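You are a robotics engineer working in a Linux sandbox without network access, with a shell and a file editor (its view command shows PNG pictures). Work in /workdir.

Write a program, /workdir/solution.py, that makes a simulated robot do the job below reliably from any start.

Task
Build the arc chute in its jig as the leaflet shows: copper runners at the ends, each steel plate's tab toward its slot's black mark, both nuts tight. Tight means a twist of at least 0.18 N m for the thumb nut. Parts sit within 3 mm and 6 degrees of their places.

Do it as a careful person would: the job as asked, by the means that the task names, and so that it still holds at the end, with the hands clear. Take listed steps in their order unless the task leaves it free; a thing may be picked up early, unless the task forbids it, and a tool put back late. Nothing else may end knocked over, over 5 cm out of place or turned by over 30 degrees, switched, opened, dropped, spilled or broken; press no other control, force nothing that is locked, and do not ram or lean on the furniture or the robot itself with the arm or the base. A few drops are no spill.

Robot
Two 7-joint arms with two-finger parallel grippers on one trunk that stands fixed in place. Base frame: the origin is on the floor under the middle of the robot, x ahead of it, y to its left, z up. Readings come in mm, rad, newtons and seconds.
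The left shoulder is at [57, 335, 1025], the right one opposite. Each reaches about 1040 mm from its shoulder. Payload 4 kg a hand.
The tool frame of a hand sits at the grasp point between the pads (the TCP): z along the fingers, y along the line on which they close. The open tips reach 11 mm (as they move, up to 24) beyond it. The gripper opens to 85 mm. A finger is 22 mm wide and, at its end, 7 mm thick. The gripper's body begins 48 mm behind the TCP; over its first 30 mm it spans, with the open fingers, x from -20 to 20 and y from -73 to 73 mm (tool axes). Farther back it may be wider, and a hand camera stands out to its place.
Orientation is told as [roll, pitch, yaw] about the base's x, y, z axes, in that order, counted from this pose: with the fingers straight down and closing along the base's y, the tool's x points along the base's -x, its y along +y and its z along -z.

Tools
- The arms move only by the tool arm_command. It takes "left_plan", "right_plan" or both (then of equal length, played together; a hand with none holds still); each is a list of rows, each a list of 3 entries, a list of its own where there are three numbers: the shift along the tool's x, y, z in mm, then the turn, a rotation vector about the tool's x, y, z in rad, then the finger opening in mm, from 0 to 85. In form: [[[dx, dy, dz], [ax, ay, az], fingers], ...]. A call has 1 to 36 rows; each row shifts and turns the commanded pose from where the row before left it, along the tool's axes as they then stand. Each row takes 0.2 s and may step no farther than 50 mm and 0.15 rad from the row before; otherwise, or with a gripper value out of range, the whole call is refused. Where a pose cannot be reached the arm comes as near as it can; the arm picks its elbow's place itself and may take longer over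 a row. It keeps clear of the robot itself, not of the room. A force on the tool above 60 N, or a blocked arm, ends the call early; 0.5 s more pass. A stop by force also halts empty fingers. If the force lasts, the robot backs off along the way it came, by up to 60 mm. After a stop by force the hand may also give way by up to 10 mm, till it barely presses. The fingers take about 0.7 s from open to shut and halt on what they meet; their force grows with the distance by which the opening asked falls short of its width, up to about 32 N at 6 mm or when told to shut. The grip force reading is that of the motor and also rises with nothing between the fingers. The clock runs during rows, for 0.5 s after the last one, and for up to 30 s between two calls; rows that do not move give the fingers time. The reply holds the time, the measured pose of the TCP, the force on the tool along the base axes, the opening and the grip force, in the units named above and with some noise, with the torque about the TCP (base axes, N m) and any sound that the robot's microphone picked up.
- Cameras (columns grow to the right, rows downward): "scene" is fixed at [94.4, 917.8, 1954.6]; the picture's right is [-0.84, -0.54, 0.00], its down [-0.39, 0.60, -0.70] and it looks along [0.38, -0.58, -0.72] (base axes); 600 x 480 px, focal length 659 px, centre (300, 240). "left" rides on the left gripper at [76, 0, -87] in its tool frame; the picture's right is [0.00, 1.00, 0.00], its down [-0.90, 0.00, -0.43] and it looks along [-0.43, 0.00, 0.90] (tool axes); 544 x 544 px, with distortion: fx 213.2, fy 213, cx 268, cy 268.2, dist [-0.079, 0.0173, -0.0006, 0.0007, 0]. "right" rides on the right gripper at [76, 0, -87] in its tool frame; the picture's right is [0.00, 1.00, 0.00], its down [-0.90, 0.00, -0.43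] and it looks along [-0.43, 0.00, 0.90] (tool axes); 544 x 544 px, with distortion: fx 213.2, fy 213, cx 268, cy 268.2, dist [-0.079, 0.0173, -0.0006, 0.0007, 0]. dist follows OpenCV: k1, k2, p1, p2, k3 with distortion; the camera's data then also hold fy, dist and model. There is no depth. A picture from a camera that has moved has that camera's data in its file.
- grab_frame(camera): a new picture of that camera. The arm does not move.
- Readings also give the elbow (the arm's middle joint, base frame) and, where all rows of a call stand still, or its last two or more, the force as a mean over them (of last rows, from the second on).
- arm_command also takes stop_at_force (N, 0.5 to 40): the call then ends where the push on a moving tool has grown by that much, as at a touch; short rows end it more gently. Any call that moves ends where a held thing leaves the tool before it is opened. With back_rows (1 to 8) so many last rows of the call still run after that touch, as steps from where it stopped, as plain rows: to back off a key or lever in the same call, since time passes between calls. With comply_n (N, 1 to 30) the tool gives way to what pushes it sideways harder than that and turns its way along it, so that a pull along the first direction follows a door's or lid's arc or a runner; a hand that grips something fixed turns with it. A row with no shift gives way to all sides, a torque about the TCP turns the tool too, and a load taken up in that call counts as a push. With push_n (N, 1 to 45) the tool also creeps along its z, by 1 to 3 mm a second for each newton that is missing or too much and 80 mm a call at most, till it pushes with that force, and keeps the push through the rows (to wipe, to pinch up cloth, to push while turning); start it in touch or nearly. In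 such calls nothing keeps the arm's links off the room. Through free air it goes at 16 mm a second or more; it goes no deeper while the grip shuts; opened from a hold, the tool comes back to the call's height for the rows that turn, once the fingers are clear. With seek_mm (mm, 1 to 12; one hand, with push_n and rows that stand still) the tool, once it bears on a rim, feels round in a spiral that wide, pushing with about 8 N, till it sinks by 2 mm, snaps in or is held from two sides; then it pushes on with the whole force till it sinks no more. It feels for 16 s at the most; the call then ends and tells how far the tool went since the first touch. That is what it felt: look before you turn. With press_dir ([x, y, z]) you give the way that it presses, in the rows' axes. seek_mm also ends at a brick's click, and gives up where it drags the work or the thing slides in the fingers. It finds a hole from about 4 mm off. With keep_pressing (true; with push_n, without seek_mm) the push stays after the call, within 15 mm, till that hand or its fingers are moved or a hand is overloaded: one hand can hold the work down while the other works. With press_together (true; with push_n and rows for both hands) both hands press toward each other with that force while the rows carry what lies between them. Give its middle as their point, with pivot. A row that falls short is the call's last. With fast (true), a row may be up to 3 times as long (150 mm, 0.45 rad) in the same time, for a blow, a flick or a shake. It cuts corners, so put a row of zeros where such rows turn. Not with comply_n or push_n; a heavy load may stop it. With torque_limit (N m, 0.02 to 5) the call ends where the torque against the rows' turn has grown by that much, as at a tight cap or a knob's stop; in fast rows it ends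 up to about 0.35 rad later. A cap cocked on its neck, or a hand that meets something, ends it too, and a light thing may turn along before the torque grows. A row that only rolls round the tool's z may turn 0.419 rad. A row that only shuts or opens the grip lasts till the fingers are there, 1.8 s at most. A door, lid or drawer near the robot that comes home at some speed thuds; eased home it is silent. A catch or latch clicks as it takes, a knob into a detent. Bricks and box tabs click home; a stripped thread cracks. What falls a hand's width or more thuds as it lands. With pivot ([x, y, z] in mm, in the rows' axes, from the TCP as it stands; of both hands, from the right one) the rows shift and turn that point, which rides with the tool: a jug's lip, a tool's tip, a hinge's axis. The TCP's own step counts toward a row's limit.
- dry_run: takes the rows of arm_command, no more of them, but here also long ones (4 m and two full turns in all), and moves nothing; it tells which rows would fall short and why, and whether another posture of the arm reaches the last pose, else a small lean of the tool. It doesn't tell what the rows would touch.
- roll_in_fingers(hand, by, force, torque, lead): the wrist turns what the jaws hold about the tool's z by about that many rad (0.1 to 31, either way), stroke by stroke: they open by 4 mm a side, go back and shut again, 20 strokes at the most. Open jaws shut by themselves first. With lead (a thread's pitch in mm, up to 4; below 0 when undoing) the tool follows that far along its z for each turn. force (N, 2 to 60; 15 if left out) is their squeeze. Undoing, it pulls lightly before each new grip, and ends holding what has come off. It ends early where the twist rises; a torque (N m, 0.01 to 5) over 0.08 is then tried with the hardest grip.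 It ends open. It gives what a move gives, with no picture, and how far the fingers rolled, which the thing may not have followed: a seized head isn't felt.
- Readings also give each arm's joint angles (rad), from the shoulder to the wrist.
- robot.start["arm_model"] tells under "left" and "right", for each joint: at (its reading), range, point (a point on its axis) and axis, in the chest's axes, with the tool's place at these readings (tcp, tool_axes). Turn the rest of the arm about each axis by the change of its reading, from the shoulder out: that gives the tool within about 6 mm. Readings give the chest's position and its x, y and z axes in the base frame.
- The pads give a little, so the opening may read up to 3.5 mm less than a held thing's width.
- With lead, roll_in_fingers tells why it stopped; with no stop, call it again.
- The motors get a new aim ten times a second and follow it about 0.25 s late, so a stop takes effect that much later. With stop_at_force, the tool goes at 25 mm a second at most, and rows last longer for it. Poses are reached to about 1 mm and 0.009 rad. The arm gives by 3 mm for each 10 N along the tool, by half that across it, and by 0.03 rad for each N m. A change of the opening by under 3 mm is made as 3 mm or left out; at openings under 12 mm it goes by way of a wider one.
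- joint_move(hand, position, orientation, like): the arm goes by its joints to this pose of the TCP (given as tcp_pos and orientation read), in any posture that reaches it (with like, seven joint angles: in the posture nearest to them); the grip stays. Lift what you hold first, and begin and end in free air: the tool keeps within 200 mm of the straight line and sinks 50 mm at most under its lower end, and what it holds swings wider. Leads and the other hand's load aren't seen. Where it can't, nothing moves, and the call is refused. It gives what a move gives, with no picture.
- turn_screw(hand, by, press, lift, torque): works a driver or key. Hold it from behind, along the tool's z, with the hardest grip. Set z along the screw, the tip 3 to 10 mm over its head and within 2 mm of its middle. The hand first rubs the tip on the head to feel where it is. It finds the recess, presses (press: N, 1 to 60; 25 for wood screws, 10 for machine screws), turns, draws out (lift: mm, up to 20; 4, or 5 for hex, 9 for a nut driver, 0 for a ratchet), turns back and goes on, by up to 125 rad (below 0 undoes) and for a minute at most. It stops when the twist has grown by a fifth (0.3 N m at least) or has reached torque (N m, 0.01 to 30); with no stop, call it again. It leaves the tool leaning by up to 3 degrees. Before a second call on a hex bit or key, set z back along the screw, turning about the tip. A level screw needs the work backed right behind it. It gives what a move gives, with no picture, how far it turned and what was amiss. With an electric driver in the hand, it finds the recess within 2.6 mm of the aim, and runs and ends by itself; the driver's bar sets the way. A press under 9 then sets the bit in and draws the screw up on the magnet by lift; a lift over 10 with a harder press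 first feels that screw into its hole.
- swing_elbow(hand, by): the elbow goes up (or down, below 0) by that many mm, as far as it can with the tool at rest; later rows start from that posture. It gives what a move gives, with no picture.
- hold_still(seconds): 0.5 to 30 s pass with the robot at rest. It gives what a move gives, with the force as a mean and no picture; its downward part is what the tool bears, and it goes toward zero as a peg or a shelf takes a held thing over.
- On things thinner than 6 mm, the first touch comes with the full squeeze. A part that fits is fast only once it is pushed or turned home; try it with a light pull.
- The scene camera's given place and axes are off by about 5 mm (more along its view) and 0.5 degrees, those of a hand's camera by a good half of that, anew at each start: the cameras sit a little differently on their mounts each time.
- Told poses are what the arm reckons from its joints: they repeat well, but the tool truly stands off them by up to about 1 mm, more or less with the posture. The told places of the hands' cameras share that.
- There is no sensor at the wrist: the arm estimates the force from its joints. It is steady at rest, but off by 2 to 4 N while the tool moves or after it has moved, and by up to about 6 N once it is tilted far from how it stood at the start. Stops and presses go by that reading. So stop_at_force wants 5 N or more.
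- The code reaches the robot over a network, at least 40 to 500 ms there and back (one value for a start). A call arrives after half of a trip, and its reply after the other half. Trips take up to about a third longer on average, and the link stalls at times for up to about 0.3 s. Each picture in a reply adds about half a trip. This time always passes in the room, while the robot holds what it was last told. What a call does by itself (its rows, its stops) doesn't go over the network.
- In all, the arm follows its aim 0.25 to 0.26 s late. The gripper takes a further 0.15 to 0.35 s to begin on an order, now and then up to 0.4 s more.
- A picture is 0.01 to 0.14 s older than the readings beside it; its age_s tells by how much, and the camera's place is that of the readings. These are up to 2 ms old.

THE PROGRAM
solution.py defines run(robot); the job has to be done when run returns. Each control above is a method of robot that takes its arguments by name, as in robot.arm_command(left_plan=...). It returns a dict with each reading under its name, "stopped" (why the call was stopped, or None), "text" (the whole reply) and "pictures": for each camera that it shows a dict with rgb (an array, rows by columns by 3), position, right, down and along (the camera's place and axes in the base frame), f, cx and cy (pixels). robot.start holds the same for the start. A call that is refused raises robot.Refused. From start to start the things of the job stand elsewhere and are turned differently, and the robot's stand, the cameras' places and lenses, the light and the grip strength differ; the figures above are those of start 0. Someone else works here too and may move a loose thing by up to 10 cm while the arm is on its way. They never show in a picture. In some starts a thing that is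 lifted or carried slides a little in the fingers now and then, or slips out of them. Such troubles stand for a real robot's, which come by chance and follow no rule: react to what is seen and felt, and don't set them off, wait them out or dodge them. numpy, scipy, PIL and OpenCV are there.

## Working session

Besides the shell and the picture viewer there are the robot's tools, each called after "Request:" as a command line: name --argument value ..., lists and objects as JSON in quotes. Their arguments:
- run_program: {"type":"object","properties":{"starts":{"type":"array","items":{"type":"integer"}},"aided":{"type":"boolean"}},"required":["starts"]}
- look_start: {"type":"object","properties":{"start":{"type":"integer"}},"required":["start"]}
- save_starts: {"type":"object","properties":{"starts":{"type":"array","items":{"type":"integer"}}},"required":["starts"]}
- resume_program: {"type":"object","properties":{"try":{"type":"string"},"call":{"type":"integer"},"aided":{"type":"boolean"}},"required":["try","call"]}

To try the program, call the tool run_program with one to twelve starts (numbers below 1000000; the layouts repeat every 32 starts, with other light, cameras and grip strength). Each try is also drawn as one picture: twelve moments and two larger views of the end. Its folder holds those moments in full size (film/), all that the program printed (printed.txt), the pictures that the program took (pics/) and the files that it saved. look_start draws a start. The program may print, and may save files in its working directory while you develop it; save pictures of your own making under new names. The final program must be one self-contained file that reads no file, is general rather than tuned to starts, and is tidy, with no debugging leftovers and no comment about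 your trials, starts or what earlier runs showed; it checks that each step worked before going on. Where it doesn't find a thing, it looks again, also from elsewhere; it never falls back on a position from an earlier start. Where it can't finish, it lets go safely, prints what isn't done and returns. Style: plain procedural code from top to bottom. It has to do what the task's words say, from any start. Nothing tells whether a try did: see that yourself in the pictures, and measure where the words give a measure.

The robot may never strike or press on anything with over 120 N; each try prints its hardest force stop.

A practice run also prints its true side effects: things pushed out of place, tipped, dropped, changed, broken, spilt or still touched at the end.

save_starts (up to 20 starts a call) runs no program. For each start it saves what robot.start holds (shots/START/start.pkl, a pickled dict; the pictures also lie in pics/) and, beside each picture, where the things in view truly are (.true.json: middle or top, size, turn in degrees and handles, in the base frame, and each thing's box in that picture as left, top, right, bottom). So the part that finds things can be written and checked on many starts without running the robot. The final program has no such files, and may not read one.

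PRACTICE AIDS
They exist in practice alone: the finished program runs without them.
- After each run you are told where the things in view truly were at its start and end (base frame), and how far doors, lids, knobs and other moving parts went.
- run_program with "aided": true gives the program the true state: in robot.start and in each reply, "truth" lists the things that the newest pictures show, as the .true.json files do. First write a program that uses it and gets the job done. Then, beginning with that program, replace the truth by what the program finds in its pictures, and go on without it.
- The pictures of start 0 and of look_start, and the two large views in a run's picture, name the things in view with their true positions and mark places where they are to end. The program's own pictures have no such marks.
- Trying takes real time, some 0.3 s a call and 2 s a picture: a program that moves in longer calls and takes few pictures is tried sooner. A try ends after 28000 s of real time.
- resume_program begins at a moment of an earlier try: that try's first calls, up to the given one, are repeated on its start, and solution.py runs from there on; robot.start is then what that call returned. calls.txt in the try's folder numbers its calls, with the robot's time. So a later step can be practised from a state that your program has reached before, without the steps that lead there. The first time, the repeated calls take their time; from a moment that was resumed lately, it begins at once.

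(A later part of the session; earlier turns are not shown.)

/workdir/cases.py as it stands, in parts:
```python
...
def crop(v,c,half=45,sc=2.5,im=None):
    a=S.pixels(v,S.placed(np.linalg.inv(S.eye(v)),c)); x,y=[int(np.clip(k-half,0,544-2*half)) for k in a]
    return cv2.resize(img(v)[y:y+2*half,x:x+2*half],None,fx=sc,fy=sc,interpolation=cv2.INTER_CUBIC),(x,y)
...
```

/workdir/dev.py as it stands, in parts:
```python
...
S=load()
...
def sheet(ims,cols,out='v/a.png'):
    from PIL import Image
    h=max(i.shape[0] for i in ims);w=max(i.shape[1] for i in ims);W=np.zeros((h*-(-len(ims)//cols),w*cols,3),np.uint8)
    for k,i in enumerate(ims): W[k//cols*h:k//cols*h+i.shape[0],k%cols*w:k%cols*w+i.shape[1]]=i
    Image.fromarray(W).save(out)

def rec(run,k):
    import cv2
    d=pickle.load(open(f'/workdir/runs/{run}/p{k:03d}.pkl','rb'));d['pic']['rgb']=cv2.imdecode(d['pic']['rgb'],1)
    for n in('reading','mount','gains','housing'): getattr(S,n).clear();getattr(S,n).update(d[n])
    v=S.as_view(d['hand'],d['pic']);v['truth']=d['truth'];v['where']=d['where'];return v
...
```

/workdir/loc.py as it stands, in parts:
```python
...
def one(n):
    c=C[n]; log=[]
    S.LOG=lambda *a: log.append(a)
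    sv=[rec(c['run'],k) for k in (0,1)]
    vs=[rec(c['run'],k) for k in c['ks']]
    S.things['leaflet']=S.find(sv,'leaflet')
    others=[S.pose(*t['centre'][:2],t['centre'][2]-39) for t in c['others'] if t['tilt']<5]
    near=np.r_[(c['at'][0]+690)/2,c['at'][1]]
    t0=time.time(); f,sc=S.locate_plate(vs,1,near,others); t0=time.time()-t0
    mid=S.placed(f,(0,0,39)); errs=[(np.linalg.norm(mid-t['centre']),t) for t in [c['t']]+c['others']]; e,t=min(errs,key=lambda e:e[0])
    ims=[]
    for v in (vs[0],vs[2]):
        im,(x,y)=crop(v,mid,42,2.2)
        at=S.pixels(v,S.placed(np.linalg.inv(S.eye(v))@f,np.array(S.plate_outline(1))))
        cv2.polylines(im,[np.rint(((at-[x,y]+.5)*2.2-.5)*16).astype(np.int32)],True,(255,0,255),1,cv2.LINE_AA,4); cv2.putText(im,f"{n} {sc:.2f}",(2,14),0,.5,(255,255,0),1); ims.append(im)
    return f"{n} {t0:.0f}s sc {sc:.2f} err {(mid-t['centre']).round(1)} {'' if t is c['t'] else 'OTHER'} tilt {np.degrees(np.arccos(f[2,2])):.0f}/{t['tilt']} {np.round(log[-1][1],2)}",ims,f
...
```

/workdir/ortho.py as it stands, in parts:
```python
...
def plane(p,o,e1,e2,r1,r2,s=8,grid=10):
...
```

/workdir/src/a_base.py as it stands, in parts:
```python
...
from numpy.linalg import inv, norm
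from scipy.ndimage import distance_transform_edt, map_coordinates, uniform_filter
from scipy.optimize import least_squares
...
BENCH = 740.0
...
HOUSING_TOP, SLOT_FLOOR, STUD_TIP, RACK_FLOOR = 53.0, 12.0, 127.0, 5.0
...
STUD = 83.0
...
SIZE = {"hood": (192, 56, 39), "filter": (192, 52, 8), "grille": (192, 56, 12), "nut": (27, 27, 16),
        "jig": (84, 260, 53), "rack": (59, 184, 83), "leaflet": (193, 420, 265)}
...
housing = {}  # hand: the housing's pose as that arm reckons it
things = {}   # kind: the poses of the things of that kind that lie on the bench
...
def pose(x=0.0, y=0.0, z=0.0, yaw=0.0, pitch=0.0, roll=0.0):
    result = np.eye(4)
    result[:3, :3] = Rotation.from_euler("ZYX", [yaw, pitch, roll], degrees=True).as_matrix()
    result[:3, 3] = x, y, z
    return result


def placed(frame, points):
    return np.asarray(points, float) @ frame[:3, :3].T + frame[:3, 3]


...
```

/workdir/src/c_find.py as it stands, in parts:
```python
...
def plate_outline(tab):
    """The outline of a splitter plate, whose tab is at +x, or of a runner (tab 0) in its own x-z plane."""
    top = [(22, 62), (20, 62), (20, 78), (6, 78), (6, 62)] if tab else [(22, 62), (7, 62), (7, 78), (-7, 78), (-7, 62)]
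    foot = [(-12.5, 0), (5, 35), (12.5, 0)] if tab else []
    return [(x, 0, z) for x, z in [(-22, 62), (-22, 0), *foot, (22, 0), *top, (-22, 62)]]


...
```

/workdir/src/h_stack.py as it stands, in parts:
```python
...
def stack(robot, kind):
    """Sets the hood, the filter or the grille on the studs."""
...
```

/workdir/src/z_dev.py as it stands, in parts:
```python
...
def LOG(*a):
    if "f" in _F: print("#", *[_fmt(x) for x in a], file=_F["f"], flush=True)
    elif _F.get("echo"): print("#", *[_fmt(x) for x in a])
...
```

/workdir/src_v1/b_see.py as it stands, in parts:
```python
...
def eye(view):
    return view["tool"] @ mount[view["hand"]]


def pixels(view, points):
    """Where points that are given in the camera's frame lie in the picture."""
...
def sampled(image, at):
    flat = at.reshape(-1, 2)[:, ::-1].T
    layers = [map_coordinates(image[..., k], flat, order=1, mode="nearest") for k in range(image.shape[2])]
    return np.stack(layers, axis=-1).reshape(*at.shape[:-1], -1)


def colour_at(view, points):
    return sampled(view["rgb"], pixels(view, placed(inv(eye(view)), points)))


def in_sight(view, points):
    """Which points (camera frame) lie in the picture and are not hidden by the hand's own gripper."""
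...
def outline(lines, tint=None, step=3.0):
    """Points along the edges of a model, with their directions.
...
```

View /workdir/v/a.png

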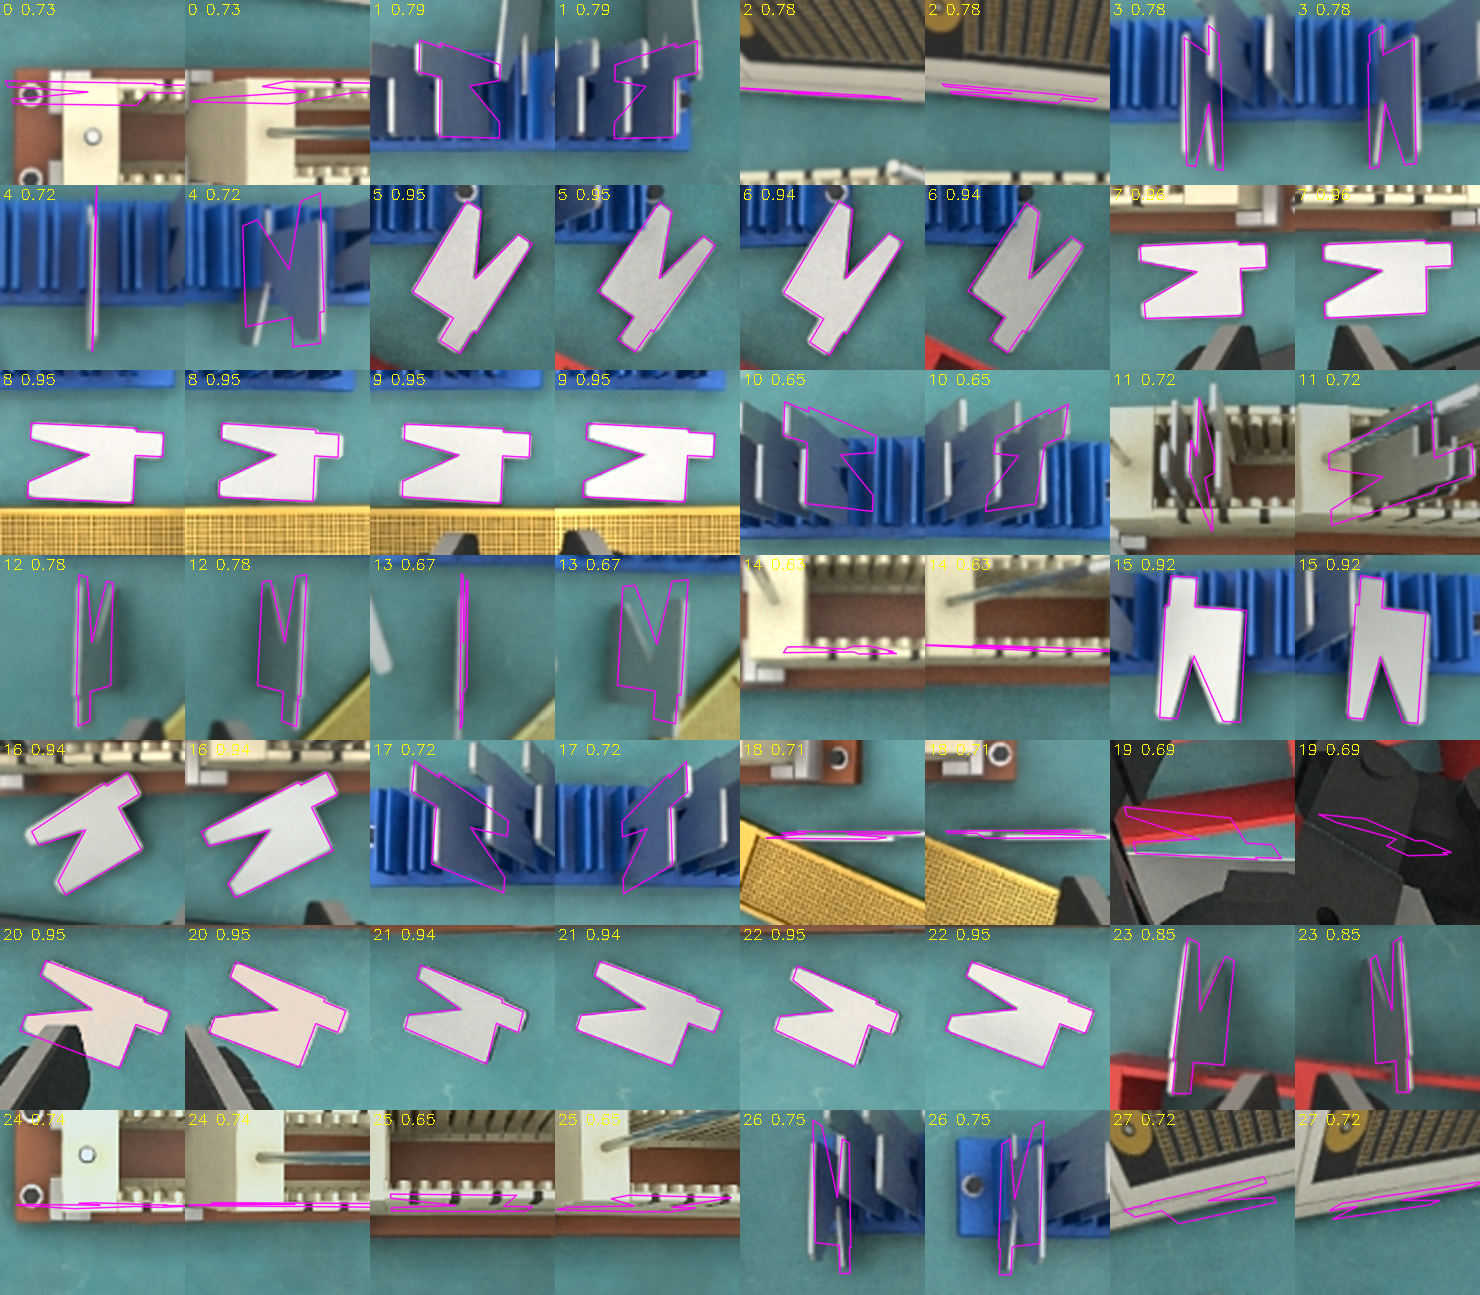

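```bash
cd /workdir; cat > src/f_lost.py <<'E'
# ---------------------------------------------------------------- finding a fallen plate

PLATE_MIDDLE = np.array([0, 0, 39.0])
# How a fallen plate may rest: the mean and the spread of its roll and of its turn in its own plane.
RESTS = ((90, 4, 0, 180), (90, 30, 0, 180), (0, 5, 90, 8), (0, 3, 0, 3), (0, 25, 0, 180))


def shine(view, tab, bright):
    """A picture with two more layers: where lit steel shows (copper for a runner), and where no bright box does."""
    rgb = view["rgb"]
    if tab:
        metal = (1.8 * rgb.min(axis=2) - 0.8 * rgb.max(axis=2) - 65) / 60
    else:
        metal = (rgb[..., 0] - 1.5 * abs(rgb[..., 1:] - rgb[..., :1] * [0.6, 0.36]).sum(axis=2) - 40) / 90
    free = np.ones(metal.shape, np.uint8)
    for frame, size in bright:
        spots = np.array(list(itertools.product(np.linspace(-0.5, 0.5, 7), repeat=3))) + [0, 0, 0.5]
        spots = placed(inv(eye(view)) @ frame, spots * size)
        spots = spots[spots[:, 2] > 0.4 * norm(spots, axis=1)]
        if len(spots) > 2:
            cv2.fillConvexPoly(free, cv2.convexHull(np.rint(pixels(view, spots)).astype(np.int32)), 0)
    return dict(view, rgb=np.dstack([rgb, np.clip(metal, 0, 1), cv2.erode(free, np.ones((3, 3)))]))


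def metal_at(views, points):
    """The share of the views in which these points look like lit metal."""
    shown, counted = 0, 0.5
    for view in views:
        local = placed(inv(eye(view)), points)
        metal, free = np.moveaxis(sampled(view["rgb"][..., 3:], pixels(view, local)), -1, 0)
        free = free * in_sight(view, local)
        shown, counted = shown + metal * free, counted + free
    return shown / counted


def likeness(turns, middles, tab, metal, views):
    """How well plates at these poses match: a face that looks up is bright, or else the upper rims are."""
    rim, directions, _ = outline([plate_outline(tab)], step=7.0)
    axes = turns.as_matrix().transpose(0, 2, 1)
    points, outward = (rim - PLATE_MIDDLE) @ axes + middles[:, None], np.cross(directions, (0, -1, 0)) @ axes
    lying = abs(axes[:, None, 1, 2:]) > 0.55
    inner = metal(points - 3 * outward * lying)
    outer = sum(metal(points + np.where(lying, 3.5 * outward, side * axes[:, None, 1])) for side in (4, -4)) / 2
    notch = (abs(rim[:, 0]) < 12.5) & (rim[:, 2] < 36)
    weight = np.where(lying[..., 0], 1, np.clip((outward[..., 2] - 0.55) / 0.3, 0, 1) * ~notch)
    score = (weight * (inner - outer)).sum(axis=1) / (weight.sum(axis=1) + 1.5)
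    for view in views:
        step = colour_at(view, points + 1.2 * outward) - colour_at(view, points - 1.2 * outward)
        score += np.tanh(norm(step[..., :3], axis=2) / 40).mean(axis=1) / len(views)
    lowest = points[..., 2].min(axis=1) - BENCH
    return score - 0.002 * lowest + 0.05 * np.minimum(lowest, 0)


def climb(turns, middles, judge, steps, dice):
    """Improves these poses by random trials; each step gives the trials' size and how many poses go on."""
    for step, keep in steps:
        origin, trial = np.divmod(np.arange(len(middles) * 40), 40)
        scale = (step * dice.random(len(origin)) * (trial > 0))[:, None]
        turns = Rotation.from_rotvec(dice.normal(size=(len(origin), 3)) * scale / 25) * turns[origin]
        middles = middles[origin] + dice.normal(size=(len(origin), 3)) * scale
        scores = judge(turns, middles).reshape(-1, 40)
        best = (np.arange(len(scores)) * 40 + scores.argmax(axis=1))[np.argsort(-scores.max(axis=1))[:keep]]
        turns, middles = turns[best], middles[best]
    return turns, middles, scores.max()


def locate_plate(views, tab, near, standing):
    """The pose of a loose plate round a place, and how well it matches. The standing plates are left aside."""
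    bright = [(plate @ pose(z=61), (46, 7, 2)) for plate, _ in standing]
    bright += [(plate @ pose(13 * abs(side), 0, 62), (16, 7, 17)) for plate, side in standing]
    bright += [(housing["left"], (58, 194, HOUSING_TOP + 1))] + leaflet_boxes()
    bright += [(housing["left"] @ pose(0, y), (7, 7, STUD_TIP)) for y in (STUD, -STUD)]
    views, dice = [shine(view, tab, bright) for view in views], np.random.default_rng(0)
    corner = np.array([max(near[0] - 190, 500), near[1] - 180, BENCH])
    cells = corner + 2 * np.moveaxis(np.indices((200, 180, 55)), 0, -1)
    volume = np.stack([metal_at(views, layer) for layer in cells])
    seeds = cells[volume >= min(0.6, volume.max())]
    volume = np.pad(volume, 1)

    def coarse(points):
        index = np.clip(np.rint((points - corner) / 2).astype(int) + 1, 0, np.array(volume.shape) - 1)
        return volume[index[..., 0], index[..., 1], index[..., 2]]

    def rough(turns, middles):
        return likeness(turns, middles, tab, coarse, [])

    def exact(turns, middles):
        return likeness(turns, middles, tab, lambda points: metal_at(views, points), views)

    rim, found, count = outline([plate_outline(tab)], step=8.0)[0] - PLATE_MIDDLE, [], 40000
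    for roll, roll_spread, spin, spin_spread in RESTS:
        angles = dice.normal([0, roll, spin], [360, roll_spread, spin_spread], (count, 3))
        turns = Rotation.from_euler("ZXY", angles * dice.choice([1, -1], (count, 1)), degrees=True)
        spots = rim @ turns.as_matrix().transpose(0, 2, 1)
        upper = np.argmax(dice.random(spots.shape[:2]) + spots[..., 2] / 30 * (roll == 0), axis=1)
        middles = dice.choice(seeds, count) - spots[np.arange(count), upper]
        middles[::2, 2] = BENCH + 2 - spots[::2, :, 2].min(axis=1)
        best = np.argsort(-rough(turns, middles))[:150]
        turns, middles, _ = climb(turns[best], middles[best], rough, [(6, 150), (5, 100), (4, 60), (3, 40), (2, 20)], dice)
        turns, middles, score = climb(turns, middles, exact, [(2, 20), (2, 12), (2, 8), (2, 5)] + [(1.2, 3)] * 8, dice)
        found.append((score, pose(*middles[0], *turns[0].as_euler("ZYX", degrees=True)) @ pose(*-PLATE_MIDDLE)))
    LOG("located", [score for score, _ in found])  #dev
    return max(found, key=lambda entry: entry[0])[::-1]


def leaflet_boxes():
    length, width, height = SIZE["leaflet"]
    return [(frame @ pose(-length / 2 - 8, pitch=27) @ pose(20), (40, width + 16, height + 50)) for frame in things["leaflet"]]


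E
sed -i 's/, uniform_filter//' src/a_base.py
python3 - <<'E'
s=open('loc.py').read()
s=s.replace("others=[S.pose(*t['centre'][:2],t['centre'][2]-39) for t in c['others'] if t['tilt']<5]","""others=[(S.pose(*t['centre'][:2],t['centre'][2]-39,t['yaw']+90),int('plate' in t['name'])) for t in c['others'] if t['tilt']<5]
    for t in c['others']:
        if t['tilt']>=5 and np.linalg.norm(np.subtract(t['centre'],c['t']['centre']))>75:
            for v in vs:
                p=S.placed(np.linalg.inv(S.eye(v)),t['centre']); a=S.pixels(v,p); v['rgb']=np.ascontiguousarray(v['rgb']); cv2.circle(v['rgb'],tuple(int(x) for x in a),int(213*40/p[2]),(95,150,150),-1)""")
open('loc.py','w').write(s)
E
OMP_NUM_THREADS=1 python3 loc.py 2>&1 | tail -30
```

```text
0 5s sc 1.02 err [-1.5 -0.1  0.6]  tilt 98/99 [0.62 0.88 1.   0.78 1.02]
1 5s sc 1.15 err [0.7 0.2 0.1]  tilt 2/0 [0.61 0.76 1.04 1.15 0.96]
2 6s sc 1.79 err [ 0.3 -0.5  1.6]  tilt 88/90 [1.79 1.79 0.71 0.64 1.42]
3 6s sc 0.96 err [-1.2  3.3  0.4]  tilt 89/90 [0.63 0.7  0.96 0.72 0.92]
4 5s sc 1.82 err [-0.3 -0.5  1.3]  tilt 86/87 [1.82 1.82 0.7  0.59 1.82]
5 5s sc 1.83 err [-0.1 -0.6  1.3]  tilt 94/93 [1.83 1.83 0.75 0.72 1.18]
6 6s sc 0.83 err [-71.7 -96.3  -5.7]  tilt 59/27 [0.64 0.71 0.79 0.68 0.83]
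7 6s sc 1.82 err [-0.9  0.8  1.7]  tilt 89/90 [1.82 1.82 0.75 0.76 1.82]
8 6s sc 1.80 err [-0.1  0.5  1.8]  tilt 89/90 [1.8  1.8  0.78 0.64 1.79]
9 6s sc 1.31 err [-0.1 -0.2  2.3]  tilt 89/90 [1.31 1.31 0.58 0.55 0.64]
10 6s sc 1.12 err [-0.9 -1.2 -0.6]  tilt 2/4 [0.59 0.75 0.6  1.12 1.11]
11 6s sc 1.66 err [-0.6 -0.2  1.2]  tilt 91/90 [1.66 1.66 0.73 0.62 1.65]
12 6s sc 1.05 err [-0.5  1.6  0.3]  tilt 90/90 [0.65 0.65 1.05 0.77 0.96]
13 6s sc 1.75 err [-0.1  0.   1.7]  tilt 91/90 [1.75 1.75 0.53 0.67 1.74]
14 6s sc 1.64 err [ 1.8 -0.2 -0.4]  tilt 86/86 [1.64 1.64 0.76 0.67 1.46]
15 6s sc 1.78 err [-0.2 -0.   1.2]  tilt 87/90 [1.78 1.78 0.74 0.72 1.78]
16 5s sc 1.81 err [0.2 0.3 1.1]  tilt 86/86 [1.81 1.81 0.73 0.61 1.8 ]
17 5s sc 1.07 err [ 0.9 -0.8 -0.7]  tilt 6/4 [0.5  0.5  0.72 1.07 0.77]
18 6s sc 1.15 err [0.1 0.  1.6]  tilt 90/90 [0.61 0.59 1.15 0.71 0.81]
19 6s sc 1.11 err [ 1.4 -2.1 -0.3]  tilt 90/90 [0.69 0.67 1.11 0.74 0.87]
20 6s sc 1.80 err [0.2 0.5 1.1]  tilt 89/90 [1.8  1.8  0.69 0.67 1.8 ]
21 6s sc 1.31 err [0.  1.3 0.7]  tilt 84/84 [0.7  0.94 1.31 0.73 0.97]
22 6s sc 1.81 err [-1.   0.2  0.9]  tilt 100/100 [1.81 1.81 0.77 0.71 1.81]
23 6s sc 1.18 err [-0.1 -2.6  0.3]  tilt 78/79 [0.45 0.87 1.18 0.7  1.18]
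24 6s sc 1.75 err [0.3 0.5 1.3]  tilt 102/103 [1.75 1.75 0.65 0.67 1.75]
25 6s sc 1.84 err [0.1 0.9 1.3]  tilt 88/90 [1.84 1.84 0.73 0.56 1.23]
26 6s sc 1.18 err [-1.   1.4 -0.3]  tilt 88/90 [0.65 1.   1.18 0.72 1.  ]
27 5s sc 1.62 err [-0.5  1.1  1.3]  tilt 91/90 [1.62 1.62 0.67 0.85 0.9 ]
```

```bash
cd /workdir; python3 - <<'E'
from cases import *
ims=[]
for run in ('021_start2','021_start12'):
    L=open(f'runs/{run}/log.txt').read().split('\n')
    ks=[int(re.search(r'PIC p(\d+)',L[i+1]).group(1)) for i,l in enumerate(L) if 'insert_plate>reach_for' in l and 'PIC' in L[i+1]]
    for k in ks[1:3]:
        for j in (k,k+1):
            v=rec(run,j); ims.append(crop(v,S.placed(S.housing['left'],(0,35,75)),60,3)[0])
sheet(ims,4)
E
```

```text
(no output)
```

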